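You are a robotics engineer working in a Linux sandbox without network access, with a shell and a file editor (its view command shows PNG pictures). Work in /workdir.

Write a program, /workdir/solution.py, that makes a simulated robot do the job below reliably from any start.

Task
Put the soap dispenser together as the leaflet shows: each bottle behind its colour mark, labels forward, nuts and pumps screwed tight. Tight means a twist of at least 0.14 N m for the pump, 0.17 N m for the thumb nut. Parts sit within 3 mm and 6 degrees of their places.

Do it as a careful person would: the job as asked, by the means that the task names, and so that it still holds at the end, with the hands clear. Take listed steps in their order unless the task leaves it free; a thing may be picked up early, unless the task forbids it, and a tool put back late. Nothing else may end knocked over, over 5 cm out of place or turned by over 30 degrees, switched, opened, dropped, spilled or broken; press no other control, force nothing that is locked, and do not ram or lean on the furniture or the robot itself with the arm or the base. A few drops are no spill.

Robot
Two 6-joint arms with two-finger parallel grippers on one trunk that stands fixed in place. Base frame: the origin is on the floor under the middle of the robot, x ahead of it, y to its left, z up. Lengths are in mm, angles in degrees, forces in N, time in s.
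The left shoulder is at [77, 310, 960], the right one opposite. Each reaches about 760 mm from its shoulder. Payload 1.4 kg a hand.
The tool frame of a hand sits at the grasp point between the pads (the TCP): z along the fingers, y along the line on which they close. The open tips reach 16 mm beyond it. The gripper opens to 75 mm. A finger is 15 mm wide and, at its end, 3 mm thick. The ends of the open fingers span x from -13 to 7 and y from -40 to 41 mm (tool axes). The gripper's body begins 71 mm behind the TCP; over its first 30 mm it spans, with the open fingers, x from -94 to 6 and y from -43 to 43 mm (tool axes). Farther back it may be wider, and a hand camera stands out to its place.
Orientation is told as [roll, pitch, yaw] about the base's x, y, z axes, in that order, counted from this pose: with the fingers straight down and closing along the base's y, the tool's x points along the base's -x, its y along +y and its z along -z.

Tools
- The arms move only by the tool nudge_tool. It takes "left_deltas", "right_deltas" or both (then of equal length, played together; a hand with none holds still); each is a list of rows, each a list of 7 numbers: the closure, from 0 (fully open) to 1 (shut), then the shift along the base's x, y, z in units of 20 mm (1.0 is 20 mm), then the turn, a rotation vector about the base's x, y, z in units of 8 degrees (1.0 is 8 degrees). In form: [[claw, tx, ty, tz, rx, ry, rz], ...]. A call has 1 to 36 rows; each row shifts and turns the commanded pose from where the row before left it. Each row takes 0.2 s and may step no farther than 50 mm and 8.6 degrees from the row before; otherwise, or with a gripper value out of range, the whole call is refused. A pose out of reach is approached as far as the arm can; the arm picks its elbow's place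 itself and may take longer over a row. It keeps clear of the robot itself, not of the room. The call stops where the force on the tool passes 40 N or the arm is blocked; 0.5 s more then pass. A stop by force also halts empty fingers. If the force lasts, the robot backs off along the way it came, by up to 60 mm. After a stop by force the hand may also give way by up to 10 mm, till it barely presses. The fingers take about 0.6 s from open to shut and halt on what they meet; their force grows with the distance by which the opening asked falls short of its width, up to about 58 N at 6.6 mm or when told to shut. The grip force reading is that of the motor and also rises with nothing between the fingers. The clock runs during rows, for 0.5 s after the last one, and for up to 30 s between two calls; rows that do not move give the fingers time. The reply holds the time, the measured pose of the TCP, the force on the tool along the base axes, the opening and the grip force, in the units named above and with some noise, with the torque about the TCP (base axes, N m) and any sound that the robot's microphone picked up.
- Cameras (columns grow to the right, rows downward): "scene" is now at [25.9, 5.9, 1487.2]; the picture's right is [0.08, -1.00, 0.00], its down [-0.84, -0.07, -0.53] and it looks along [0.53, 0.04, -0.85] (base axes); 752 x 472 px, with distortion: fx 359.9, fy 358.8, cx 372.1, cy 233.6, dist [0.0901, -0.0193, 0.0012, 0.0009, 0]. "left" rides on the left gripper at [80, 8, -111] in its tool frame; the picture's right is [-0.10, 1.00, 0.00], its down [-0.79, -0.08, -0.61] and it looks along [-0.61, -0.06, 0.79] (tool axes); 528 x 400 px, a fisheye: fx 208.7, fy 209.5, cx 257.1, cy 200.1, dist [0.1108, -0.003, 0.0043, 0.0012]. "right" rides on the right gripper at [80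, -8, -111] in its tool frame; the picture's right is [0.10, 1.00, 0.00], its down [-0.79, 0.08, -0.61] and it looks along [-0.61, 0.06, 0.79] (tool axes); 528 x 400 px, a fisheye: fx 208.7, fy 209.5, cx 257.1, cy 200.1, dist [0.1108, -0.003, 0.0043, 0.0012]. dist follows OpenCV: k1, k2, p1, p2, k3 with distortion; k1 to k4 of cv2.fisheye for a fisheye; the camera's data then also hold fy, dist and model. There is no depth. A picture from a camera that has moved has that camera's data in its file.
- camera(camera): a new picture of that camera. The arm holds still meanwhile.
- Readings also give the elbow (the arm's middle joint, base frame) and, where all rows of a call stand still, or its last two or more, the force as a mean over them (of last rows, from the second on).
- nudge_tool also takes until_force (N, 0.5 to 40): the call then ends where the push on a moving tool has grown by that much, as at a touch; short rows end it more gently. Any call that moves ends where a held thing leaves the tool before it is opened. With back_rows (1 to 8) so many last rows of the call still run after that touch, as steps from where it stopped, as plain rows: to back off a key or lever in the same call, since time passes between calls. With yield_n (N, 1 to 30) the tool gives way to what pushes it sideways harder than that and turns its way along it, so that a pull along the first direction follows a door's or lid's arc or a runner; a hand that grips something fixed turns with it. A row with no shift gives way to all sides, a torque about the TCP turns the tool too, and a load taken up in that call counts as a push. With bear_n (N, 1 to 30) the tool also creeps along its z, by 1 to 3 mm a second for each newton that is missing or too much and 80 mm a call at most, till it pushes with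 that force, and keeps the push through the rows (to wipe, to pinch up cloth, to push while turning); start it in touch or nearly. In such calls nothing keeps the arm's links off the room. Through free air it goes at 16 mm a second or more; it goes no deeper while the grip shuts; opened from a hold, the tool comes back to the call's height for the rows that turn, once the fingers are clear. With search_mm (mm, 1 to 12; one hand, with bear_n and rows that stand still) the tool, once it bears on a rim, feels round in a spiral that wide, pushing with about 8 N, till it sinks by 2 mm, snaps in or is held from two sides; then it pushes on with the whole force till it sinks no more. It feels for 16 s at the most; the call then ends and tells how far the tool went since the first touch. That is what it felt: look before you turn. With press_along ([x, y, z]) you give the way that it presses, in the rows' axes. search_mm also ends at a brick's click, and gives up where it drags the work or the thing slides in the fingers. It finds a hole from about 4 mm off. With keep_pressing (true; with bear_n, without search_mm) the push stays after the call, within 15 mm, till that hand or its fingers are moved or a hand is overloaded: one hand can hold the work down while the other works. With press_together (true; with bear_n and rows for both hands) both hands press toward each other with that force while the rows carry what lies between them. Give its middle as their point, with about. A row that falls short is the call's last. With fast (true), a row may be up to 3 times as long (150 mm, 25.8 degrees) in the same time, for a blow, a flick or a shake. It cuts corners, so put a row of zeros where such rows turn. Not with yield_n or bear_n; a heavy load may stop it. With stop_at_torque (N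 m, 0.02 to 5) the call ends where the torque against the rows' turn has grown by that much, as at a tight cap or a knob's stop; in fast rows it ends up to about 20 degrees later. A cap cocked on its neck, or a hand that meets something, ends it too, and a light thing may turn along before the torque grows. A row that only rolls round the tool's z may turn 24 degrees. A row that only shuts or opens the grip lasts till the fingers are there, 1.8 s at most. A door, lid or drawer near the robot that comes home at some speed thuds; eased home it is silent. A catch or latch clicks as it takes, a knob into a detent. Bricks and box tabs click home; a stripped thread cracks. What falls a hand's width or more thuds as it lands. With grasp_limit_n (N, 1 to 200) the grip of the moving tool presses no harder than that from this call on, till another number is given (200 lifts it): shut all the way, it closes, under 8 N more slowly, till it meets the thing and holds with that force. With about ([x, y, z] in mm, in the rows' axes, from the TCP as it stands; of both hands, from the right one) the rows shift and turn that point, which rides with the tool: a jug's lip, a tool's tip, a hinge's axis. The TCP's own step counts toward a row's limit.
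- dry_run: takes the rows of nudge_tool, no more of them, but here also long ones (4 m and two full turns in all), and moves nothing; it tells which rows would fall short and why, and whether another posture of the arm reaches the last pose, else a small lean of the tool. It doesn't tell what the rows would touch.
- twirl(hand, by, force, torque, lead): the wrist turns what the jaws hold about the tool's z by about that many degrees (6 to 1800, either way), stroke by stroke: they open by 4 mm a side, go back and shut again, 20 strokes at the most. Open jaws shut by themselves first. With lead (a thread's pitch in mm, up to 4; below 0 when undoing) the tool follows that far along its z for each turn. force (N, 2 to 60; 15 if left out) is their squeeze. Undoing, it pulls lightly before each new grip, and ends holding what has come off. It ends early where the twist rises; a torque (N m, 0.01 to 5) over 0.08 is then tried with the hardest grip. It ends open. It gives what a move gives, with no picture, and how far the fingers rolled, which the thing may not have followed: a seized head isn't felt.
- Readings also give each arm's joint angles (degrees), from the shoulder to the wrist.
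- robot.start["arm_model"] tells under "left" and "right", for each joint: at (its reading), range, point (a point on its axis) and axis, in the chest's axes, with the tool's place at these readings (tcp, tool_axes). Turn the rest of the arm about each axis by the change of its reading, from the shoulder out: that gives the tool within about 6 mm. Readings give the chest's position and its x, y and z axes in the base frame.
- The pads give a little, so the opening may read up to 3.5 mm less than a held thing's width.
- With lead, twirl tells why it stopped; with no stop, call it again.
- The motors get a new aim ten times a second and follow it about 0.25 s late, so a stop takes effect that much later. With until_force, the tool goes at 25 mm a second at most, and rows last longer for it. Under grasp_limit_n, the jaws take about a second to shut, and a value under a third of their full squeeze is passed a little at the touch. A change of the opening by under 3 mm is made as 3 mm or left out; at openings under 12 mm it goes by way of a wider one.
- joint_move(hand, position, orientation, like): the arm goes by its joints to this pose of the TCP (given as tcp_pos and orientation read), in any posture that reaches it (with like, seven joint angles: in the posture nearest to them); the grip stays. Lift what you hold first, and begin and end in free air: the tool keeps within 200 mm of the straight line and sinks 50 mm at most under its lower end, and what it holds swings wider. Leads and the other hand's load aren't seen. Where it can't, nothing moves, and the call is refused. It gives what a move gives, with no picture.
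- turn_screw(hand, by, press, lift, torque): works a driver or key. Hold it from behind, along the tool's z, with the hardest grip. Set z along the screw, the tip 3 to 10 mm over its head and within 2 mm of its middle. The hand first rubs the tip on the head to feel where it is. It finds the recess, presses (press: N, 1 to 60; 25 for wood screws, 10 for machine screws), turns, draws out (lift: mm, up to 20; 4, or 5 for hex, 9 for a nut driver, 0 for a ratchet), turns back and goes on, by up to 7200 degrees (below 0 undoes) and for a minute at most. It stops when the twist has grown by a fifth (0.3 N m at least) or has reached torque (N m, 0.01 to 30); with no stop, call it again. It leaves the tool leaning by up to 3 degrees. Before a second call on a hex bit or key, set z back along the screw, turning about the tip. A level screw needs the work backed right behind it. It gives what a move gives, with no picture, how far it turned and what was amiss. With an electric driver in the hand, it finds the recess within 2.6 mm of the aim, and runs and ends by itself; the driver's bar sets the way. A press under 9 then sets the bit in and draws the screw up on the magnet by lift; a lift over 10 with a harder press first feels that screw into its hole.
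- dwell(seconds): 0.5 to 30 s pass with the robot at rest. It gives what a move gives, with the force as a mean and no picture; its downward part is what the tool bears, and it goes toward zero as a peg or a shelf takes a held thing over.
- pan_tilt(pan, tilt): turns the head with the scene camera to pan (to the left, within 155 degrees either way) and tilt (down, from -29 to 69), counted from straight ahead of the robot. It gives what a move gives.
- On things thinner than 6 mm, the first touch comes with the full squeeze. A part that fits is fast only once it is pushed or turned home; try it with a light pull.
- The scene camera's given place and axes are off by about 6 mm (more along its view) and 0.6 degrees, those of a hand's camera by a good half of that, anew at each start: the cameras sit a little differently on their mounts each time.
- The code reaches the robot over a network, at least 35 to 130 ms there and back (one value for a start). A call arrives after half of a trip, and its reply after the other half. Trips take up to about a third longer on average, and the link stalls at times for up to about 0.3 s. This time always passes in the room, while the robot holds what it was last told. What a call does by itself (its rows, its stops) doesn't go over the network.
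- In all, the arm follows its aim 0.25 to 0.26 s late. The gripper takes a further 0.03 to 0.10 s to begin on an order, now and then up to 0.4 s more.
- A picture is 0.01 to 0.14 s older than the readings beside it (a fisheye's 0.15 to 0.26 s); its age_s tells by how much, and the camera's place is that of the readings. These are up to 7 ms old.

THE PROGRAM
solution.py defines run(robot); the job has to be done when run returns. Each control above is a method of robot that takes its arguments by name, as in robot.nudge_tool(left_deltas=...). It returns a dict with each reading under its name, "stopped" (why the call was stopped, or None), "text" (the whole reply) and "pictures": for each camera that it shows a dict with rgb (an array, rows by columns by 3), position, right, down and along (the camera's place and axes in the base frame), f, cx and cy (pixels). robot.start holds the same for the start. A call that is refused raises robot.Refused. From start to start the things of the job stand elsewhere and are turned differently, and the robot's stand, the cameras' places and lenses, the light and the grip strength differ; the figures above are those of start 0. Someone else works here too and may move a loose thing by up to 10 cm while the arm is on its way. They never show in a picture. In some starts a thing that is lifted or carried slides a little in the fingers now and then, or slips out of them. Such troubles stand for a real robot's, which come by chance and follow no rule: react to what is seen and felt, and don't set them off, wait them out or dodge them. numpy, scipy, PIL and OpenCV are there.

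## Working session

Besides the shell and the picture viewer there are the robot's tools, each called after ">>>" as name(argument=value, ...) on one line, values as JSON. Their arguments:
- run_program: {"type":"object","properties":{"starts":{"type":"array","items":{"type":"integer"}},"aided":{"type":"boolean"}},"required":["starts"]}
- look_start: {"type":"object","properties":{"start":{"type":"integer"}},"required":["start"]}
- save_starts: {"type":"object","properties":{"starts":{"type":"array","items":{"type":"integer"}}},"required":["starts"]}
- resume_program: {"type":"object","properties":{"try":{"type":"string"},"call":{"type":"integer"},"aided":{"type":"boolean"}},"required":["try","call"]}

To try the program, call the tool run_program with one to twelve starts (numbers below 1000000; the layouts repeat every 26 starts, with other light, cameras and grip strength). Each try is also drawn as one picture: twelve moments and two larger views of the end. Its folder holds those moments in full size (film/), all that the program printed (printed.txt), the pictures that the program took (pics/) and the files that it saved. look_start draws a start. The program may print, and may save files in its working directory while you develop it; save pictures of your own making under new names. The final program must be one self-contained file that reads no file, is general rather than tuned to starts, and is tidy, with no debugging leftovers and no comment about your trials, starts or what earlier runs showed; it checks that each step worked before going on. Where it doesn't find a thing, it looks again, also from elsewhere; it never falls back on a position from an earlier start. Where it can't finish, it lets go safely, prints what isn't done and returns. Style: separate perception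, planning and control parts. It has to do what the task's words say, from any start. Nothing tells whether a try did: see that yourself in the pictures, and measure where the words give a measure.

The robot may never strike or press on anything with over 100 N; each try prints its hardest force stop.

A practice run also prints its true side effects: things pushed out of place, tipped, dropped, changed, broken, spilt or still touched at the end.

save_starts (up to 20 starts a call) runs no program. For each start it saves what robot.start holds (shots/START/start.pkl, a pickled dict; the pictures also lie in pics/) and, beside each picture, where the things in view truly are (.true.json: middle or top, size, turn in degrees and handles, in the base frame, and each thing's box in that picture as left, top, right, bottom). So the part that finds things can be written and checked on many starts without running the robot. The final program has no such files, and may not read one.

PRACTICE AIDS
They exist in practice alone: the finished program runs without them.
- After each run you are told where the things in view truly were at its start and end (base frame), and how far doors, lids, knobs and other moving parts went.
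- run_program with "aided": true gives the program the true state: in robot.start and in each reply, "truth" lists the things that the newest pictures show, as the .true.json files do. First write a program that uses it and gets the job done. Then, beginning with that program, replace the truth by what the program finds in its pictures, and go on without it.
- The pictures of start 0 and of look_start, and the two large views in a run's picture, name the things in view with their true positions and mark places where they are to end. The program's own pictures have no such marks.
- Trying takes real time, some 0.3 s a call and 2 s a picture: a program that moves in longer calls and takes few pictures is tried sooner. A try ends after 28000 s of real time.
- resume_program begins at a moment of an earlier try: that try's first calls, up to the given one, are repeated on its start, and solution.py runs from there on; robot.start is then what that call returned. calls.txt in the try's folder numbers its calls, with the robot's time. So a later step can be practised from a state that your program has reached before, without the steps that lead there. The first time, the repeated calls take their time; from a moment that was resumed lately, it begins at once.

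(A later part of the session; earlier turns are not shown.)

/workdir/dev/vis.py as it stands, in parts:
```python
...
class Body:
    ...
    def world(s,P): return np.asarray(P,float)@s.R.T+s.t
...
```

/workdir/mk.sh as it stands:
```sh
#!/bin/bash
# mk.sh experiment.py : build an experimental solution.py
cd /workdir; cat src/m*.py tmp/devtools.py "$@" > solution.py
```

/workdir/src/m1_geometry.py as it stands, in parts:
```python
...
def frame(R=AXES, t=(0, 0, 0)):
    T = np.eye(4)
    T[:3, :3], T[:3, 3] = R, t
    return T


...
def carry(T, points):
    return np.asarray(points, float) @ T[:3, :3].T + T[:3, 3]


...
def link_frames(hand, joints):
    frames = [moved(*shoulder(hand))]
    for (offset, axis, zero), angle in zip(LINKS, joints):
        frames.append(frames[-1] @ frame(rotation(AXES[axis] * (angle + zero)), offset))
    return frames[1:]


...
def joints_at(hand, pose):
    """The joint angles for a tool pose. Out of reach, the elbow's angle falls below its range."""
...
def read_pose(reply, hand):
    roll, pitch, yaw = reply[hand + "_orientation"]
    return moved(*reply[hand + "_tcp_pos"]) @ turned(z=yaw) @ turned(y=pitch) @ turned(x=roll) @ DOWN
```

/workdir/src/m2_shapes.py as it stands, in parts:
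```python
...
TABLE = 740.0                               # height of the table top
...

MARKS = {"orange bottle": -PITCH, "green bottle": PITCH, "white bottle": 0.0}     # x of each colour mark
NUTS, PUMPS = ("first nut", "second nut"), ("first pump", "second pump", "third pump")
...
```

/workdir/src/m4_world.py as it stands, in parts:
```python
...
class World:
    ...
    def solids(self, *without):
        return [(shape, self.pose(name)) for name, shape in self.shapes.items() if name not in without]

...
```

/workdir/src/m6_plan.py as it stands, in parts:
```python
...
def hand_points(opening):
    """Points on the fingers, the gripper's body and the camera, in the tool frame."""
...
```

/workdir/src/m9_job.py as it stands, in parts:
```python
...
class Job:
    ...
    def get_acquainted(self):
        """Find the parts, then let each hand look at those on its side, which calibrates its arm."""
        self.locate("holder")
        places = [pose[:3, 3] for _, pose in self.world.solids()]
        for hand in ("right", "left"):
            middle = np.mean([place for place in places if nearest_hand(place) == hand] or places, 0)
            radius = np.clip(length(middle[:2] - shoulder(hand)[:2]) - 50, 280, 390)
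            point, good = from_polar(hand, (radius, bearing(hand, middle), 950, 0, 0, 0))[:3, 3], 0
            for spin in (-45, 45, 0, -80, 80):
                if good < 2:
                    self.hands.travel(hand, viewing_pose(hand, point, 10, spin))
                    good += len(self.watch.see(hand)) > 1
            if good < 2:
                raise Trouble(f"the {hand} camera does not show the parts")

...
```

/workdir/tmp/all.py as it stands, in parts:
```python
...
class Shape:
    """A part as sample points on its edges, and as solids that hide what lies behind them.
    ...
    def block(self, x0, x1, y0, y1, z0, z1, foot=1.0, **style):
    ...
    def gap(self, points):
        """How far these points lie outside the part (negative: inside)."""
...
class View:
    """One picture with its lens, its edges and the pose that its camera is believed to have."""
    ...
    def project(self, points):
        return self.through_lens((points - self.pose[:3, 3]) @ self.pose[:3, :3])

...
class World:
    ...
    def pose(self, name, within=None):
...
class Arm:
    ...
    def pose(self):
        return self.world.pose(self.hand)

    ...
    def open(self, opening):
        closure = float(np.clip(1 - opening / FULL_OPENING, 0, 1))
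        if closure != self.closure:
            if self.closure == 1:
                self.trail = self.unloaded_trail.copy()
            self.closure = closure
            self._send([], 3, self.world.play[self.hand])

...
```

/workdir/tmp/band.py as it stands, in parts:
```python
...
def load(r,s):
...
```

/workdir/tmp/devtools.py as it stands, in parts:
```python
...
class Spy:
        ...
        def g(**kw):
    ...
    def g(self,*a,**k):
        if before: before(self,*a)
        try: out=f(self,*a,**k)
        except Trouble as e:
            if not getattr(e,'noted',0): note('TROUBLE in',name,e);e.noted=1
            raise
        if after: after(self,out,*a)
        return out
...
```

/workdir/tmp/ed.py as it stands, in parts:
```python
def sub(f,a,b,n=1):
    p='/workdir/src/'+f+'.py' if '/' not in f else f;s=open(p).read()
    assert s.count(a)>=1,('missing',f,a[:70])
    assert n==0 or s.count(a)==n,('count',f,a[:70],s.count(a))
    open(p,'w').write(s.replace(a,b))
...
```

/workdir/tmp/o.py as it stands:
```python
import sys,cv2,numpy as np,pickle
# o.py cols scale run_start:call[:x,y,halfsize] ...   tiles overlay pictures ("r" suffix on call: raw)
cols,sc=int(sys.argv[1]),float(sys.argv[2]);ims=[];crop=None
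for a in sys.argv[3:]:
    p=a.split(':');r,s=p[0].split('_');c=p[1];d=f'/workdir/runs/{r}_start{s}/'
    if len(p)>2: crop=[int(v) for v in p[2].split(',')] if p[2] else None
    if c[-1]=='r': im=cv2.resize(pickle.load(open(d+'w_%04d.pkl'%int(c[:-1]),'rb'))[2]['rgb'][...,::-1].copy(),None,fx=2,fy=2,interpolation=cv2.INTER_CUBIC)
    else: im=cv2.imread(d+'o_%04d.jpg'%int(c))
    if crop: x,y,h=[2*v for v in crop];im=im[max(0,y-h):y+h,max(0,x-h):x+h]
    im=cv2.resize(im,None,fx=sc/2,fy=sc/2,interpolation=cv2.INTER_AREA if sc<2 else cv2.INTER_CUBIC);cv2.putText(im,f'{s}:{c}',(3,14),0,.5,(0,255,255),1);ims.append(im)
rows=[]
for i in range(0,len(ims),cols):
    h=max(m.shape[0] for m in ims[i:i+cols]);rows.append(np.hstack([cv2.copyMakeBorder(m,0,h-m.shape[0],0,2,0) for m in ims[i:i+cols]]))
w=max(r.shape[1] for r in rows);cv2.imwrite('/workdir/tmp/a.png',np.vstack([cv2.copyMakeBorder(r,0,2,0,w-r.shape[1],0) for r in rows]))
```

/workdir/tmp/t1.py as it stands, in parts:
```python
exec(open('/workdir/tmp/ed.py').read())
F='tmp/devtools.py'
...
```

```bash
cd /workdir; cat tmp/lg.py; python3 tmp/lg.py 033 27 136 143; python3 tmp/lg.py 033 29 216 221; sed -n '137,143p' runs/033_start27/calls.txt | cut -c1-400; python3 tmp/o.py 2 0.6 033_27:139 033_29:219
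```

```text
import pickle,sys,numpy as np
r,s,a,b=sys.argv[1],sys.argv[2],int(sys.argv[3]),int(sys.argv[4]);keys=sys.argv[5:]
for n,k,kw,o in pickle.load(open(f'/workdir/runs/{r}_start{s}/log.pkl','rb')):
    if a<=n<=b:
        h='left' if 'left_deltas' in kw else 'right' if 'right_deltas' in kw else None
        if h: print(n,h[0],len(kw[h+'_deltas']),'cl %.2f'%kw[h+'_deltas'][-1][0],o['time_s'],o[h+'_tcp_pos'],'w',o[h+'_gripper_width'],'g',o[h+'_grasp_force'],'F',o[h+'_force'],'Tz',o[h+'_wrist_torque'][2],*[(t['centre'],t['yaw'],t['tilt']) for t in o.get('truth') or [] if any(x in t['name'] for x in keys)])
136 l 3 cl 0.07 381.6 [297.0, 144.9, 938.6] w 69.6 g 0.1 F [0.8, 0.1, 0.6] Tz -0.04
137 l 36 cl 0.07 389.6 [256.3, 66.8, 887.0] w 69.6 g 0.1 F [0.8, -0.4, 0.9] Tz 0.0
138 l 6 cl 0.07 390.4 [257.5, 63.2, 884.8] w 69.6 g 0.1 F [1.1, 0.9, 1.8] Tz -0.01
140 l 10 cl 0.07 392.5 [261.3, 60.2, 881.3] w 69.6 g 0.0 F [-0.1, -1.5, 0.4] Tz 0.01
141 l 10 cl 0.07 394.6 [262.0, 60.7, 888.9] w 69.6 g 0.0 F [-0.8, 0.5, 1.3] Tz -0.05
142 l 11 cl 0.07 396.5 [270.6, 38.5, 1010.5] w 69.6 g 0.0 F [0.3, 0.1, -1.4] Tz 0.05
216 l 3 cl 0.07 585.9 [403.8, 82.9, 937.5] w 69.9 g 0.1 F [4.4, -3.7, 1.1] Tz 0.03
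217 l 36 cl 0.07 593.8 [249.6, 189.7, 919.5] w 69.9 g 0.1 F [0.0, 0.4, 1.0] Tz -0.04
218 l 8 cl 0.07 595.2 [245.5, 193.3, 837.2] w 69.9 g 0.0 F [-0.7, 0.5, 1.3] Tz -0.06
220 l 9 cl 0.07 598.8 [247.7, 193.0, 908.6] w 69.9 g 0.1 F [0.3, -0.1, -2.7] Tz 0.05
137 389.6 s nudge_tool
138 390.4 s nudge_tool
139 390.5 s camera
140 392.5 s nudge_tool
141 394.6 s nudge_tool
142 396.5 s nudge_tool
143 397.4 s joint_move
```

View /workdir/tmp/a.png

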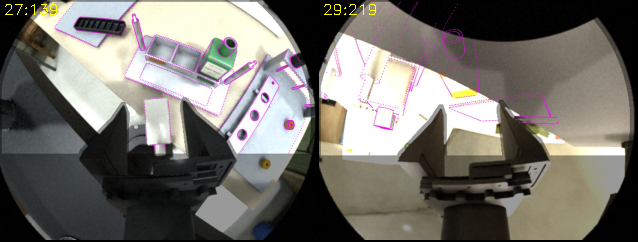

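```bash
cd /workdir; cat tmp/lib.py | head -30; python3 - <<'E'
import pickle,numpy as np
exec(open('/workdir/src/m1_geometry.py').read())
np.set_printoptions(suppress=True,precision=1,linewidth=200)
for r,ns in (('033_start27',(138,140,141)),('033_start29',(217,218))):
  for n,k,kw,o in pickle.load(open(f'/workdir/runs/{r}/log.pkl','rb')):
    if n in ns:
        T=read_pose(o,'left');j=joints_at('left',T)
        print(n,o['left_tcp_pos'],o['left_orientation'],o['left_joint angles'],j,o['left_elbow'])
        print('   links',[F[:3,3] for F in link_frames('left',j)],'cam',carry(T,(80,8,-111)))
E
ls runs/033_start29/film; python3 - <<'E'
import cv2,pickle,sys
sys.path.insert(0,'/workdir/tmp')
d=pickle.load(open('/workdir/runs/033_start29/w_0219.pkl','rb'))
cv2.imwrite('/workdir/tmp/a.png',d[2]['rgb'][...,::-1])
E
```

```text
import glob,json,pickle,time,sys,os
for _f in sorted(glob.glob('/workdir/src/m*.py')): exec(compile(open(_f).read(),_f,'exec'))
np.set_printoptions(suppress=True,linewidth=200,precision=2)
def truth(s):
    T={}
    for c in ('scene','left','right'):
        for t in json.load(open(f'/workdir/shots/{s%26}/pics/000_{c}.true.json'))['things']: T[(t['name'],tuple(t['centre']))]=t
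    return list(T.values())
def true_poses(tr):
    out={};n={'pump':0,'nut':0}
    for t in tr:
        k={'dispenser holder':'holder','lock plate':'plate','thumb nut':'nut','drip pan':'pan','pump':'pump','bottle board':'bottle board','pump board':'pump board','shampoo refill bottle':'orange bottle','conditioner refill bottle':'white bottle','body wash refill bottle':'green bottle'}.get(t['name'])
        if not k: continue
        T=upright(*t['centre'][:2],t['foot_top_z'][0],t['yaw'])
        if k=='pump': T=T@moved(0,5.5,60)
        if k in n: n[k]+=1;k+=f' {n[k]}'
        out[k]=T
    return out
def shape_of(k):
    return holder_shape() if k=='holder' else board_shape(k[0]=='p') if 'board' in k else bottle_shape(k.split()[0]) if 'bottle' in k else plate_shape() if k=='plate' else pan_shape() if k=='pan' else nut_shape() if 'nut' in k else pump_shape()
def draw(world,view,names=None,sc=2,crop=True,rgb=None,pad=15):
    O=[view.outline(world.shapes[n],world.pose(n),world.solids(n)) for n in names or world.shapes];uv=np.vstack([o.pixels for o in O]);h,w=view.free.shape
    x0,y0,x1,y1=0,0,w,h
    if crop and len(uv): x0,y0=np.maximum(uv.min(0)-pad,0).astype(int);x1,y1=np.minimum(uv.max(0)+pad,[w,h]).astype(int)
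    im=(255*np.clip(view.light/view.middle*.3,0,1)**(1/2.2)*(.6+.4*view.free[...,None])).astype(np.uint8)
    im=cv2.resize(np.ascontiguousarray(im[y0:y1,x0:x1,::-1]),None,fx=sc,fy=sc,interpolation=cv2.INTER_CUBIC)
    for u,v in uv: cv2.circle(im,(int(((u-x0+.5)*sc-.5)*16),int(((v-y0+.5)*sc-.5)*16)),11,(255,0,255),-1,cv2.LINE_AA,4)
    return im
def tile(ims,cols,f='/workdir/tmp/a.png',maxw=1600):
    ims=list(ims);rows=[]
138 [257.5, 63.2, 884.8] [-0.6, 38.7, -133.3] [72.9, 32.9, 0.0, 100.8, 68.4, 122.5, -53.6] [-72.9  33.  100.8  68.5  32.6 -53.6] [107.9, 144.1, 1181.8]
   links [array([ 60., 300., 960.]), array([ 65.9, 280.9, 960. ]), array([ 108. ,  143.6, 1181.5]), array([ 172.1,  -65.4, 1055.6]), array([163.9, -38.7, 987.1]), array([163.9, -38.7, 987.1])] cam [ 259.4   51.9 1021.4]
140 [261.3, 60.2, 881.3] [1.3, 39.2, -133.7] [73.1, 32.8, 0.0, 102.0, 65.7, 124.2, -54.6] [-73.1  32.8 102.1  65.7  34.2 -54.6] [106.9, 144.1, 1182.0]
   links [array([ 60., 300., 960.]), array([ 65.8, 280.9, 960. ]), array([ 107.3,  144. , 1181.9]), array([ 170. ,  -62.7, 1051.6]), array([162.4, -37.8, 982.3]), array([162.4, -37.8, 982.3])] cam [ 259.6   50.4 1018. ]
141 [262.0, 60.7, 888.9] [2.4, 40.1, -134.6] [73.7, 31.2, 0.0, 103.2, 65.4, 125.7, -55.4] [-73.6  31.2 103.2  65.4  35.7 -55.4] [103.9, 150.1, 1185.9]
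   links [array([ 60., 300., 960.]), array([ 65.6, 280.8, 960. ]), array([ 104.2,  149.6, 1185.8]), array([ 165.3,  -58.7, 1057.3]), array([158.3, -34.6, 987.7]), array([158.3, -34.6, 987.7])] cam [ 257.    50.9 1025.5]
217 [249.6, 189.7, 919.5] [-14.9, -36.5, 57.5] [48.8, -19.8, 0.0, 137.4, 56.1, 128.6, 99.1] [-48.7 -19.8 137.3  56.2  38.6  99.1] [14.0, 352.1, 1207.8]
   links [array([ 60., 300., 960.]), array([ 73.2, 285. , 960. ]), array([  14.2,  352.2, 1208.4]), array([ 175.8,  168. , 1148.4]), array([ 181.2,  161.9, 1074.9]), array([ 181.2,  161.9, 1074.9])] cam [150.8 102.2 956.5]
218 [245.5, 193.3, 837.2] [-14.0, -37.0, 57.4] [49.2, -9.8, 0.0, 151.2, 33.9, 128.9, 100.2] [-49.3  -9.8 151.1  33.9  39.  100.3] [44.3, 319.1, 1220.0]
   links [array([ 60., 300., 960.]), array([ 73.1, 284.8, 960. ]), array([  43.8,  318.8, 1220.2]), array([ 174.2,  167.4, 1066.3]), array([178.2, 162.8, 992.5]), array([178.2, 162.8, 992.5])] cam [147.6 104.5 873.5]
00_0s.png
01_51s.png
02_97s.png
03_123s.png
04_151s.png
05_198s.png
06_295s.png
07_349s.png
08_449s.png
09_545s.png
10_669s.png
11_731s.png
```

View /workdir/runs/033_start29/film.png

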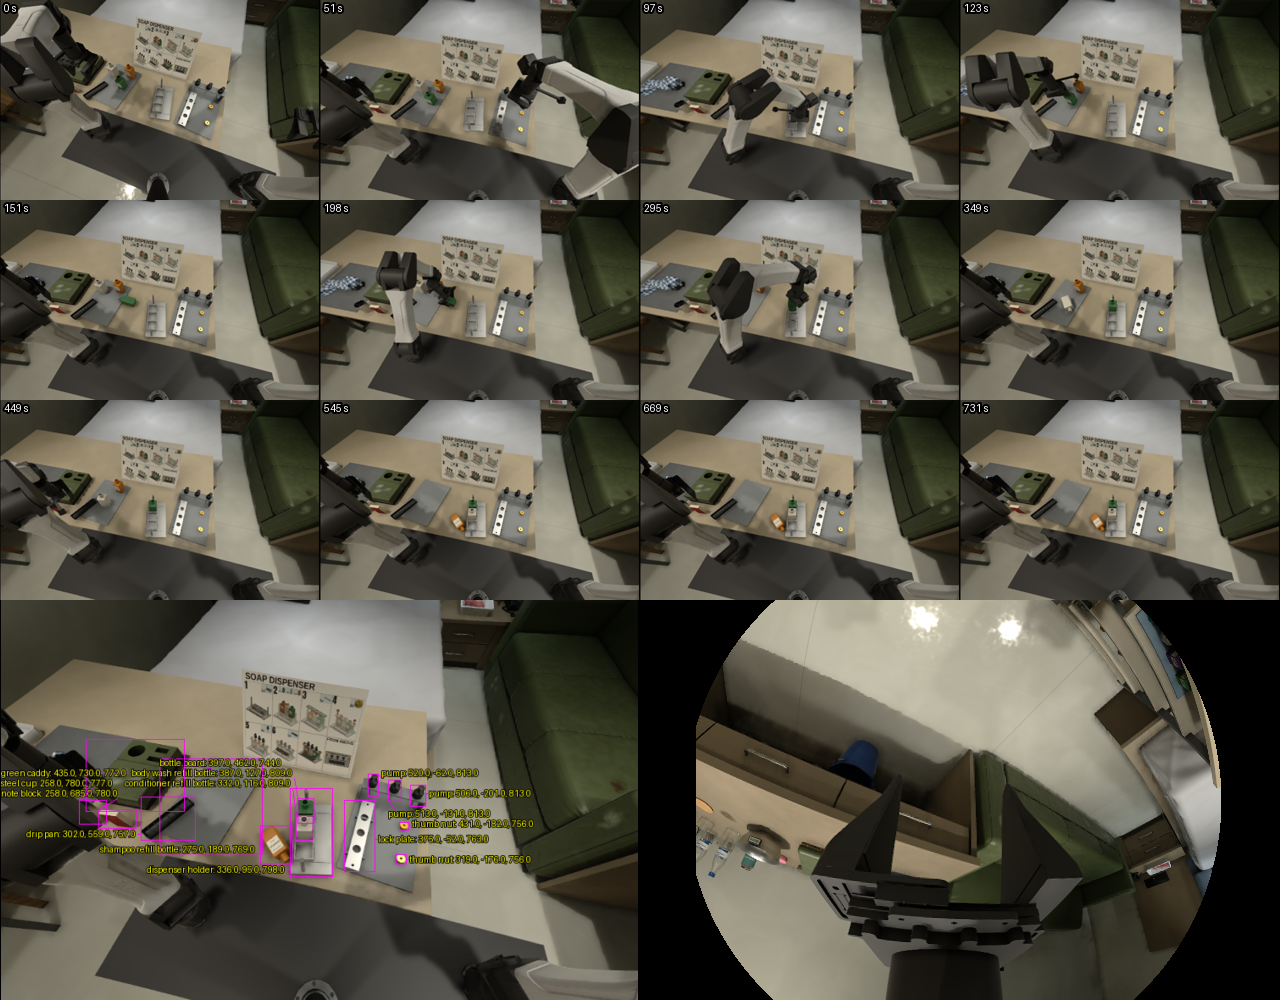

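View /workdir/tmp/a.png

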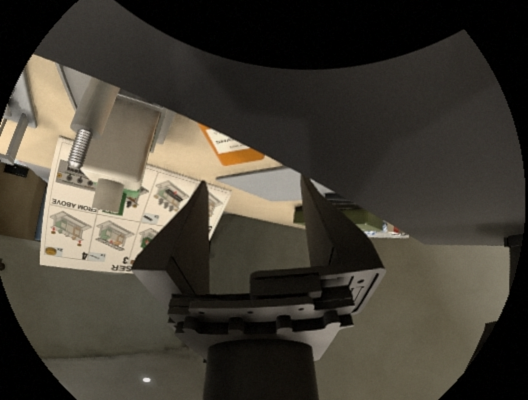

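```bash
cd /workdir; python3 - <<'E'
import cv2,pickle,numpy as np
ims=[]
for s in (0,29%26):
    d=pickle.load(open(f'/workdir/shots/{s}/start.pkl','rb'));p=d['pictures']['scene']
    print(p['position'],p['along'],d['head pan, tilt'] if 'head pan, tilt' in d else [k for k in d])
    ims.append(cv2.resize((255*(p['rgb'][...,::-1]/255.)**.6).astype(np.uint8),None,fx=1.5,fy=1.5)[300:])
cv2.imwrite('/workdir/tmp/a.png',np.vstack(ims))
E
```

```text
[  25.9    5.9 1487.2] [ 0.5304  0.0434 -0.8467] [4.7, 57.8]
[  29.1   17.4 1492.8] [ 0.579   0.1343 -0.8042] [13.1, 53.5]
```

View /workdir/tmp/a.png

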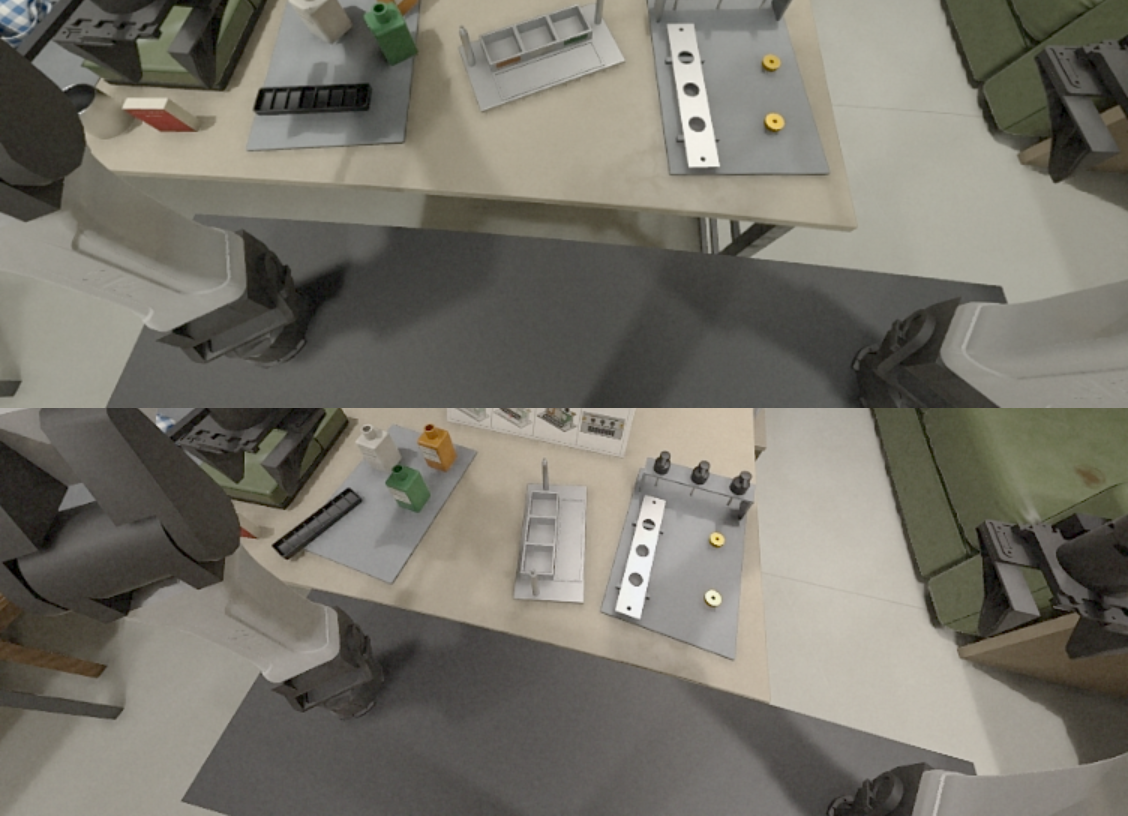

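```bash
cd /workdir; cat > tmp/t.py <<'E'
exec(open('/workdir/tmp/lib.py').read())
from scipy.optimize import least_squares
def back(v,uv,z):
    return least_squares(lambda p:v.project(np.array([p[0],p[1],z]))-uv,[150,0]).x
for s,pts in ((0,[(130.7,344),(668,390.7),(178.7,426.7)]),(3,[(312/1.5,(590-408+300)/1.5),(973/1.5,(763-408+300)/1.5),(183/1.5,(800-408+300)/1.5)])):
    d=pickle.load(open(f'/workdir/shots/{s}/start.pkl','rb'));v=View(d['pictures']['scene'],'scene')
    for z in (800,820,840,860,880): print(s,z,[back(v,np.array(p),z) for p in pts])
# hand camera
W,cam,pic,tr=pickle.load(open('/workdir/runs/033_start29/w_0219.pkl','rb'))
v=View(pic,'left');print(v.pose[:3,3])
for z in (800,820,830,840,850,860): print(z,[back(v,np.array(p),z) for p in ((30,56),(200,120),(405,236))])
W,cam,pic,tr=pickle.load(open('/workdir/runs/033_start27/w_0139.pkl','rb'))
cv2.imwrite('/workdir/tmp/a.png',cv2.resize((255*(pic['rgb'][...,::-1]/255.)**.6).astype(np.uint8),None,fx=1.5,fy=1.5))
E
python3 tmp/t.py
```

```text
0 800 [array([182.36, 461.99]), array([ 184.41, -482.28]), array([ 58.56, 325.82])]
0 820 [array([177.81, 448.72]), array([ 179.79, -468.08]), array([ 57.61, 316.51])]
0 840 [array([173.25, 435.45]), array([ 175.18, -453.87]), array([ 56.66, 307.2 ])]
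0 860 [array([168.7 , 422.17]), array([ 170.57, -439.66]), array([ 55.71, 297.89])]
0 880 [array([164.15, 408.9 ]), array([ 165.95, -425.45]), array([ 54.76, 288.58])]
3 800 [array([179.26, 461.69]), array([ 179.78, -484.88]), array([-79.49, 461.46])]
3 820 [array([174.93, 448.86]), array([ 175.43, -470.38]), array([-76.36, 448.64])]
3 840 [array([170.59, 436.04]), array([ 171.08, -455.88]), array([-73.22, 435.82])]
3 860 [array([166.26, 423.21]), array([ 166.73, -441.38]), array([-70.09, 423.  ])]
3 880 [array([161.92, 410.39]), array([ 162.38, -426.88]), array([-66.95, 410.18])]
[150.6 101.2 873.7]
800 [array([282.89,  37.92]), array([264.14, 144.69]), array([225.88, 652.42])]
820 [array([246.99,  55.09]), array([233.33, 132.89]), array([205.45, 502.84])]
830 [array([229.04,  63.68]), array([217.92, 126.99]), array([195.24, 428.04])]
840 [array([211.09,  72.27]), array([202.52, 121.09]), array([185.02, 353.25])]
850 [array([193.14,  80.85]), array([187.11, 115.18]), array([174.81, 278.46])]
860 [array([175.19,  89.44]), array([171.71, 109.28]), array([164.59, 203.67])]
```

```bash
cd /workdir; cat > tmp/t.py <<'E'
exec(open('/workdir/tmp/lib.py').read())
deck=Shape(50);deck.block(-70,168,-431,431,740,860)
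import glob
for r,ns in (('033_start27',(138,140,141,149,150,151,160,161)),('033_start29',(217,218,235,252))):
  for n,k,kw,o in pickle.load(open(f'/workdir/runs/{r}/log.pkl','rb')):
    if n in ns and k=='nudge_tool':
        T=read_pose(o,'left');P=hand_points(70);g=deck.gap(carry(T,P));print(n,g.min().round(1),P[g.argmin()],carry(T,P[g.argmin()]),'wrist',deck.gap(np.array([F[:3,3] for F in link_frames('left',joints_at('left',T))[3:5]])))
# regular runs
for f in sorted(glob.glob('/workdir/runs/027_*/log.pkl')):
    best=(999,)
    for n,k,kw,o in pickle.load(open(f,'rb')):
        if k=='nudge_tool':
            h='left' if 'left_deltas' in kw else 'right'
            T=read_pose(o,h);P=hand_points(50);g=deck.gap(carry(T,P))
            if g.min()<best[0]: best=(g.min().round(1),n,P[g.argmin()],T[:3,3])
    print(f[-20:],best)
E
python3 tmp/t.py; grep -n "solids(" src/*.py | wc -l
```

```text
138 21.6 [-94. -15. -71.] [166.3  -12.79 881.56] wrist [195.63 127.07]
140 16.1 [-94. -45. -71.] [146.73   7.76 876.1 ] wrist [191.62 122.33]
141 21.2 [-94. -45. -71.] [146.15  11.49 881.17] wrist [197.26 127.65]
150 19.5 [-94. -15. -71.] [169.06  -7.25 879.44] wrist [191.93 124.28]
151 20.2 [-94. -15. -71.] [166.4   -8.54 880.19] wrist [192.25 124.73]
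160 20.1 [-94. -15. -71.] [167.52  -8.55 880.07] wrist [192.41 124.91]
161 21.1 [-94. -15. -71.] [165.58 -10.1  881.11] wrist [192.99 125.47]
217 63.3 [104.  28. -92.] [135.8  105.45 923.32] wrist [288.51 215.26]
218 -19.5 [104.  28. -92.] [132.36 108.13 840.49] wrist [206.39 132.94]
235 -18.9 [104.  28. -92.] [138.77 101.7  841.08] wrist [207.31 134.09]
252 -20.0 [104.  28. -92.] [136.7  103.61 839.97] wrist [206.08 132.78]
/027_start40/log.pkl (np.float64(77.2), 23, array([104.,  28., -92.]), array([341.1,  83. , 784.1]))
/027_start41/log.pkl (np.float64(66.3), 134, array([  8. , -27.5,  16. ]), array([198.7,  70.1, 942.4]))
/027_start42/log.pkl (np.float64(16.5), 248, array([ 8., 29.,  6.]), array([214.7, 108.8, 866.8]))
/027_start43/log.pkl (np.float64(70.0), 160, array([ 104.,  -28., -135.]), array([ 396.2, -119.3,  787.4]))
/027_start44/log.pkl (np.float64(22.8), 418, array([ 104.,   28., -135.]), array([352.2, 149.9, 898.1]))
/027_start45/log.pkl (np.float64(11.7), 699, array([104.,  28., -92.]), array([303.2, 126.1, 867. ]))
/027_start46/log.pkl (np.float64(19.2), 90, array([ 8., 29.,  6.]), array([214.7, -94.4, 873.7]))
/027_start47/log.pkl (np.float64(-7.1), 153, array([104.,  28., -92.]), array([ 249.8, -220.3,  766.2]))
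/027_start48/log.pkl (np.float64(22.9), 140, array([104., -28., -92.]), array([ 307.8, -258.1,  799.5]))
/027_start49/log.pkl (np.float64(104.5), 11, array([  8. , -27.5,  16. ]), array([299.2, -37.9, 884.4]))
/027_start50/log.pkl (np.float64(98.3), 25, array([104.,  28., -92.]), array([384.4,  81.3, 784.7]))
/027_start51/log.pkl (np.float64(73.5), 129, array([  8. , -27.5,  16. ]), array([233.3, 302.9, 937.3]))
18
```

```bash
cd /workdir; cat tmp/ed.py; cat tmp/fake.py; python3 - <<'E'
exec(open('/workdir/tmp/ed.py').read())
sub('m2_shapes.py','''MARKS = {"orange''','''def deck_shape():
    """The plate on which the arms stand, with the margin that the robot keeps from it."""
    shape = Shape(50)
    shape.block(-90, 187, -450, 450, TABLE, 879)
    return shape


DECK = deck_shape()
MARKS = {"orange''')
sub('m4_world.py','''        return [(shape, self.pose(name)) for name, shape in self.shapes.items() if name not in without]''',
'''        things = [(shape, self.pose(name)) for name, shape in self.shapes.items() if name not in without]
        return [(DECK, frame()), *things]''')
sub('m9_job.py','''places = [pose[:3, 3] for _, pose in self.world.solids()]''','''places = [self.world.pose(name)[:3, 3] for name in self.world.shapes]''')
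E
grep -n "solids()" src/*.py
```

```text
def sub(f,a,b,n=1):
    p='/workdir/src/'+f+'.py' if '/' not in f else f;s=open(p).read()
    assert s.count(a)>=1,('missing',f,a[:70])
    assert n==0 or s.count(a)==n,('count',f,a[:70],s.count(a))
    open(p,'w').write(s.replace(a,b))
def block(f,a,b,new):
    p='/workdir/src/'+f+'.py' if '/' not in f else f;s=open(p).read();i=s.index(a);j=s.index(b,i+1) if b else len(s)
    open(p,'w').write(s[:i]+new+s[j:])
exec(open('/workdir/tmp/lib.py').read())
# planning-only harness: perfect arm, no vision
def truth_world(s):
    P=true_poses(truth(s));R={'pump 1':PUMPS[0],'pump 2':PUMPS[1],'pump 3':PUMPS[2],'nut 1':NUTS[0],'nut 2':NUTS[1]}
    return {R.get(k,k):T for k,T in P.items()}
class Fake:
    Refused=KeyError
    def __init__(s,n): s.start=pickle.load(open(f'/workdir/shots/{n}/start.pkl','rb'));s.t=0;s.pics=0
    def pan_tilt(s,**k): pass
LOG=[];R=None;CUR=[None]
def _send(self,commands,rest,play,**o):
    R.t+=.2*(len(commands)+rest)+.7
    self.reply=dict(self.reply);w=self.reply[self.hand+'_gripper_width']=J.hands.kinds[CUR[0]].width if self.closure==1 else 75*(1-self.closure)
    self.world.arm_moved(self.hand,self.aim.copy(),play,w)
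    self.reply[self.hand+'_wrist_torque']=[0,0,.5 if CUR[0] and CUR[0].split()[-1] in THREADS and J.world.parent(CUR[0])=='holder' and J.world.pose(CUR[0],'holder')[2,3]-THREADS[CUR[0].split()[-1]].seat<.9 else .05]
    LOW[0]=min(LOW[0],joint_room(self.aim))
Arm._send=_send;Arm._restate_command=lambda s:0;LOW=[99]
_shut=Hands.shut_on
def shut_on(s,h,n,f): CUR[0]=n;_shut(s,h,n,f)
Hands.shut_on=shut_on
_st=Hands.leave_on_thread
def st(s,h,n,seat,d,a):
    _st(s,h,n,seat,d,a);T=s.world.pose(n,'holder');T[2,3]=THREADS[n.split()[-1]].seat+6.7;s.world.put(n,T,SEATED,'holder')
Hands.leave_on_thread=st
_lg=Hands.let_go
def lg(s,h,n,p,T,sp=SEATED):
    if n in('plate','pan'): T=moved(z=-1)@T
    _lg(s,h,n,p,T,sp)
Hands.let_go=lg
def see(s,h,*e): R.pics+=1;return [1,2]
Watch.see=see
def survey(s):
    if not s.world.shapes:
        for k,T in P.items(): s.world.put(k,T,spread_on_plane(3,2),None,THINGS[k][0])
        for k in MARKS: s.labels[k]=np.array([5,-5,-5,-5.])
Watch.survey=survey
Job.check=lambda s:s.hands.park(*SIDE)
_cg=choose_grasp
def choose_grasp(W,n,ways,kinds):
    t=time.time();p=_cg(W,n,ways,kinds)
    if not p: LOG.append(n[:2]+n.split()[-1][:2]+':NONE');return p
    k=p.kind;t2=[T@p.square for T in p.way.poses]
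    LOG.append('%s:%s%s%d>%d[%d,%d%s]%s'%(n[:2]+n.split()[-1][:2],p.hand[0],'B' if k.width>47 else '',lean(W.pose(n)@p.grasp)+.5,lean(t2[-1])+.5,p.rating,comfort(W,p.hand,t2,hand_points(k.opening),W.solids(n)),' COST' if p.way.cost>30 else '','%.0fs'%(time.time()-t) if time.time()-t>4 else ''));return p
_cs=choose_strokes
def choose_strokes(W,n):
    p=_cs(W,n);LOG.append('(%s%d %d)'%(p.hand[0],p.tilt,p.first-p.last));return p
TRIES=1
for s in map(int,sys.argv[1:] if sys.argv[0].endswith('fake.py') else []):
    R=Fake(s);P=truth_world(s);J=Job(R);LOG.clear();LOW[0]=99;t=time.time();J.run()
    print(s,'sim %d pics %d cpu %d room %.1f'%(R.t,R.pics,time.time()-t,LOW[0]),*LOG,flush=True)
src/m6_plan.py:125:    pose, solids, beyond, found = world.pose(name), world.solids(), work_area(world), []
src/m6_plan.py:286:    farthest = max(pose[0, 3] for _, pose in world.solids())
src/m6_plan.py:293:        if worths[i] > 0 and clearance(carry(tools[i], hand_points(FULL_OPENING)), world.solids()) > 22:
src/m9_job.py:98:            return (view.free[view.index(view.project(points))] > 0) & view.unhidden(points, world.solids())
src/m9_job.py:117:        places = [pose[:3, 3] for _, pose in self.world.solids()]Traceback (most recent call last):
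  File "<stdin>", line 2, in <module>
  File "<string>", line 2, in sub
FileNotFoundError: [Errno 2] No such file or directory: '/workdir/src/m2_shapes.py.py'
```

```bash
cd /workdir; python3 - <<'E'
exec(open('/workdir/tmp/ed.py').read())
sub('m2_shapes','''MARKS = {"orange''','''def deck_shape():
    """The plate on which the arms stand, with the margin that the robot keeps from it."""
    shape = Shape(50)
    shape.block(-90, 187, -450, 450, TABLE, 879)
    return shape


DECK = deck_shape()
MARKS = {"orange''')
sub('m4_world','''        return [(shape, self.pose(name)) for name, shape in self.shapes.items() if name not in without]''',
'''        things = [(shape, self.pose(name)) for name, shape in self.shapes.items() if name not in without]
        return [(DECK, frame()), *things]''')
sub('m9_job','''places = [pose[:3, 3] for _, pose in self.world.solids()]''','''places = [self.world.pose(name)[:3, 3] for name in self.world.shapes]''')
E
export OMP_NUM_THREADS=1; (timeout 560 python3 tmp/fake.py $(seq 0 12) > tmp/f1.txt 2>&1 &  timeout 560 python3 tmp/fake.py $(seq 13 25) > tmp/f2.txt 2>&1; wait); cat tmp/f1.txt tmp/f2.txt | grep -v "put together"
```

```text
0 sim 1641 pics 151 cpu 12 room 0.2 hoho:l0>0[0,0] grbo:l0>0[0,0] whbo:l0>0[0,0] orbo:l16>16[-2,0] plpl:r20>20[-4,0] finu:r30>30[-6,-5] (l0 240) senu:r0>0[0,0] (r0 240) fipu:r30>30[-4,-1] (l10 230) sepu:r25>25[-3,0] (l10 230) thpu:r20>20[-4,0] (l10 230) papa:l0>16[0,-11]
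1 sim 1652 pics 151 cpu 12 room 2.8 hoho:l0>0[0,0] grbo:l0>0[0,0] whbo:l8>8[-1,0] orbo:l24>24[-3,0] plpl:r20>20[-3,0] finu:l30>30[-10,-1] (l0 240) senu:r0>0[0,0] (r0 240) fipu:r30>30[-4,0] (l10 230) sepu:r25>25[-3,0] (l10 230) thpu:r20>20[-4,0] (l10 230) papa:l0>16[0,-11]
2 sim 1676 pics 153 cpu 11 room 2.9 hoho:l0>0[0,0] grbo:l0>0[0,0] whbo:l16>16[-2,0] orbo:l24>24[-3,0] plpl:l15>15[-2,0] finu:l30>30[-7,-1] (l0 240) senu:r0>0[0,0] (l0 240) fipu:r30>30[-4,0] (l10 230) sepu:r20>20[-3,0] (l10 230) thpu:r20>20[-4,0] (l10 230) papa:l0>16[0,-11]
3 sim 1748 pics 155 cpu 20 room 2.1 hoho:l0>0[0,0] grbo:l0>0[0,0] whbo:l8>8[-1,0] orbo:l0>0[0,0] plpl:l0>0[0,0] finu:r10>10[-1,0] (l0 245) senu:l40>40[-8,-2] (l0 240) fipu:r30>30[-4,0] (l10 230) sepu:r25>25[-3,0] (l10 230) thpu:r15>15[-3,-4] (l10 230) papa:l0>16[-2,-11]
4 sim 1658 pics 151 cpu 12 room 0.6 hoho:l0>0[0,0] grbo:l0>0[0,0] whbo:l16>16[-2,0] orbo:l16>16[-2,0] plpl:r20>20[-3,0] finu:r0>0[0,0] (r0 240) senu:r30>30[-6,-5] (l0 240) fipu:r30>30[-4,0] (l10 230) sepu:r25>25[-3,0] (l10 230) thpu:r20>20[-4,0] (l10 230) papa:l10>21[-1,-12]
5 sim 1696 pics 155 cpu 21 room 2.9 hoho:l0>0[0,0] grbo:l0>0[0,0] whbo:l0>0[0,0] orbo:l0>0[-2,0] plpl:l0>0[0,0] finu:r10>10[-1,0] (l0 240) senu:l30>30[-6,-1] (l0 240) fipu:r30>30[-4,0] (l10 230) sepu:r25>25[-3,-1] (l10 230) thpu:r15>15[-2,-2] (l10 230) papa:l0>16[0,-11]
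6 sim 1667 pics 152 cpu 12 room 3.7 hoho:l0>0[0,0] grbo:l0>0[0,0] whbo:l0>0[0,0] orbo:l8>8[-1,0] plpl:l0>0[0,0] finu:l30>30[-6,-1] (l10 230) senu:r10>10[-1,0] (l0 240) fipu:l40>40[-6,-1] (l10 230) sepu:r25>25[-3,0] (l10 230) thpu:r20>20[-4,0] (l10 230) papa:l10>17[-1,-11]
7 sim 1658 pics 153 cpu 11 room 2.7 hoho:l0>0[0,0] grbo:l0>0[0,0] whbo:l0>0[0,0] orbo:l0>0[0,0] plpl:l0>0[0,0] finu:l20>20[-3,0] (l0 240) senu:r0>0[0,0] (l0 240) fipu:l40>40[-6,0] (l10 230) sepu:r20>20[-3,0] (l10 230) thpu:r15>15[-3,0] (l10 230) papa:l0>16[-6,-11]
8 sim 1724 pics 156 cpu 17 room 0.4 hoho:l0>0[0,0] grbo:l0>0[0,0] whbo:l0>0[0,0] orbo:l16>16[-2,0] plpl:r15>15[-2,0] finu:r0>0[0,-1] (l0 240) senu:r40>40[-8,-8] (l10 230) fipu:r30>30[-4,0] (l10 230) sepu:r25>25[-3,0] (l10 230) thpu:r30>30[-5,0] (l10 230) papa:l10>21[-1,-18]
9 sim 1566 pics 148 cpu 10 room 2.2 grbo:l0>0[0,0] whbo:l0>0[0,0] orbo:l0>0[0,0] plpl:l0>0[0,0] finu:l0>0[0,0] (l0 240) senu:r10>10[-1,0] (l0 250) fipu:l30>30[-4,0] (l10 230) sepu:l45>45[-6,-1] (l10 230) thpu:r20>20[-4,0] (l10 230) papa:l0>16[0,-11]
10 sim 1697 pics 151 cpu 11 room 3.4 hoho:l0>0[0,0] grbo:l0>0[0,0] whbo:l16>16[-2,0] orbo:l16>16[-2,-1] plpl:r10>10[-1,0] finu:r0>0[0,0] (l0 240) senu:r40>40[-8,-2] (l0 240) fipu:r30>30[-4,0] (l10 230) sepu:r20>20[-2,0] (l10 230) thpu:r20>20[-4,0] (l10 230) papa:l0>16[-4,-12]
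11 sim 1674 pics 151 cpu 12 room 3.6 hoho:l10>10[-3,0] grbo:l0>0[0,0] whbo:l0>0[0,0] orbo:l0>0[0,0] plpl:r5>5[0,0] finu:r20>20[-3,0] (l0 240) senu:r0>0[0,0] (r0 240) fipu:r20>20[-2,0] (l10 230) sepu:r15>15[-3,-1] (l10 230) thpu:r15>15[-4,-1] (l10 230) papa:l20>23[-6,-12]
12 sim 1782 pics 160 cpu 11 room 3.7 hoho:l0>0[0,0] grbo:l0>0[0,0] whbo:l0>0[0,0] orbo:l8>8[-1,0] plpl:l10>10[-1,0] finu:l30>30[-6,-1] (l10 230) senu:r0>0[0,0] (l0 240) fipu:r30>30[-4,0] (l10 230) sepu:r20>20[-2,0] (l10 230) thpu:r15>15[-2,0] (l10 230) papa:l0>16[0,-11]
13 sim 1668 pics 152 cpu 15 room 2.5 hoho:l0>0[0,0] grbo:l0>0[0,0] whbo:l0>0[0,0] orbo:l0>0[0,0] plpl:l5>5[0,0] finu:l20>20[-3,0] (l0 245) senu:l30>30[-6,-1] (l10 230) fipu:r25>25[-3,0] (l10 230) sepu:r25>25[-3,0] (l10 230) thpu:r20>20[-4,-3] (l10 230) papa:l0>16[0,-11]
14 sim 1660 pics 151 cpu 11 room 2.8 hoho:l0>0[0,0] grbo:l0>0[0,0] whbo:l16>16[-2,0] orbo:l16>16[-2,0] plpl:l15>15[-2,0] finu:r0>0[0,0] (l0 240) senu:l40>40[-11,-2] (l0 240) fipu:r30>30[-4,0] (l10 230) sepu:r25>25[-3,0] (l10 230) thpu:r25>25[-4,0] (l10 230) papa:l10>17[-1,-11]
15 sim 1701 pics 151 cpu 11 room 2.4 hoho:l0>0[0,0] grbo:l0>0[0,0] whbo:l0>0[0,0] orbo:l0>0[0,0] plpl:l0>0[0,0] finu:l20>20[-3,0] (l0 240) senu:r10>10[-1,0] (l0 245) fipu:r30>30[-4,0] (l10 230) sepu:r25>25[-3,0] (l10 230) thpu:r20>20[-4,0] (l10 230) papa:l0>16[-3,-11]
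16 sim 1753 pics 155 cpu 15 room 2.1 hoho:l0>0[0,0] grbo:l0>0[0,0] whbo:l0>0[0,0] orbo:l0>0[0,0] plpl:l5>5[0,0] finu:r10>10[-1,0] (l0 245) senu:l30>30[-6,-1] (l0 240) fipu:r30>30[-4,0] (l10 230) sepu:r25>25[-3,-1] (l10 230) thpu:r15>15[-3,-3] (l10 230) papa:l0>16[-4,-11]
17 sim 1678 pics 152 cpu 12 room 3.6 hoho:l0>0[0,0] grbo:l0>0[0,0] whbo:l0>0[0,0] orbo:l0>0[-1,0] plpl:r30>30[-5,0] finu:l40>40[-12,-2] (l0 240) senu:r10>10[-1,0] (l10 230) fipu:r30>30[-4,0] (l10 230) sepu:r30>30[-5,0] (l10 230) thpu:r20>20[-7,-1] (l10 230) papa:l0>16[0,-11]
18 sim 1613 pics 151 cpu 12 room 2.7 hoho:l0>0[0,0] grbo:l0>0[0,0] whbo:l0>0[0,0] orbo:l0>0[0,0] plpl:l15>15[-2,0] finu:l30>30[-8,-1] (l0 240) senu:r0>0[0,0] (r0 240) fipu:r30>30[-4,0] (l10 230) sepu:r25>25[-5,0] (l10 230) thpu:r20>20[-7,0] (l10 230) papa:l0>16[0,-11]
19 sim 1689 pics 151 cpu 14 room 2.5 hoho:l0>0[0,0] grbo:l0>0[0,0] whbo:l0>0[0,0] orbo:l8>8[-1,0] plpl:l0>0[0,0] finu:r10>10[-1,0] (l0 245) senu:l30>30[-6,-1] (l0 240) fipu:r30>30[-4,0] (l10 230) sepu:r25>25[-3,0] (l10 230) thpu:r20>20[-4,-3] (l10 230) papa:l0>16[0,-11]
20 sim 1686 pics 151 cpu 11 room 2.8 hoho:l0>0[0,0] grbo:l0>0[0,0] whbo:l16>16[-2,0] orbo:l16>16[-2,0] plpl:r15>15[-2,0] finu:r0>0[0,0] (l0 240) senu:r40>40[-8,-2] (l0 240) fipu:r30>30[-4,0] (l10 230) sepu:r25>25[-3,0] (l10 230) thpu:r20>20[-4,0] (l10 230) papa:l20>23[-3,-12]
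21 sim 1701 pics 152 cpu 13 room 2.6 hoho:l0>0[0,0] grbo:l0>0[0,0] whbo:l0>0[0,0] orbo:l0>0[0,0] plpl:l5>5[0,0] finu:l20>20[-3,0] (l0 245) senu:r30>30[-6,-1] (l10 230) fipu:r25>25[-3,0] (l10 230) sepu:r25>25[-3,0] (l10 230) thpu:r25>25[-5,0] (l10 230) papa:l19>17[-27,-12]
22 sim 1724 pics 152 cpu 11 room 3.7 hoho:l0>0[0,0] grbo:l0>0[0,0] whbo:l0>0[0,0] orbo:l0>0[0,0] plpl:l25>25[-6,0] finu:r10>10[-1,0] (l0 240) senu:r40>40[-8,-2] (l10 230) fipu:r30>30[-4,0] (l10 230) sepu:r25>25[-3,0] (l10 230) thpu:r25>25[-4,-3] (l10 230) papa:l0>16[0,-11]
23 sim 1678 pics 152 cpu 10 room 1.9 hoho:l0>0[0,0] grbo:l0>0[0,0] whbo:l0>0[0,0] orbo:l8>8[-1,0] plpl:l0>0[0,0] finu:l20>20[-3,0] (l10 230) senu:r10>10[-3,-1] (l0 245) fipu:r30>30[-4,0] (l10 230) sepu:r25>25[-3,0] (l10 230) thpu:r20>20[-4,0] (l10 230) papa:l0>16[0,-11]
24 sim 1644 pics 151 cpu 10 room 2.9 hoho:l0>0[0,0] grbo:l0>0[0,0] whbo:l16>16[-2,0] orbo:l32>32[-5,-1] plpl:r15>15[-2,0] finu:r0>0[0,0] (r0 240) senu:r40>40[-8,-2] (l0 240) fipu:r35>35[-5,0] (l10 230) sepu:r30>30[-4,0] (l10 230) thpu:r30>30[-5,0] (l10 230) papa:l20>23[-3,-12]
25 sim 1689 pics 155 cpu 21 room 2.0 hoho:l0>0[0,0] grbo:l0>0[0,0] whbo:l0>0[0,0] orbo:l0>0[0,0] plpl:l0>0[0,0] finu:r10>10[-1,0] (l0 245) senu:l30>30[-6,-1] (l0 240) fipu:r30>30[-4,0] (l10 230) sepu:r25>25[-3,0] (l10 230) thpu:r15>15[-3,-4] (l10 230) papa:l0>16[-2,-11]
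```

```bash
cd /workdir; ./mk.sh
```

```text
(no output)
```

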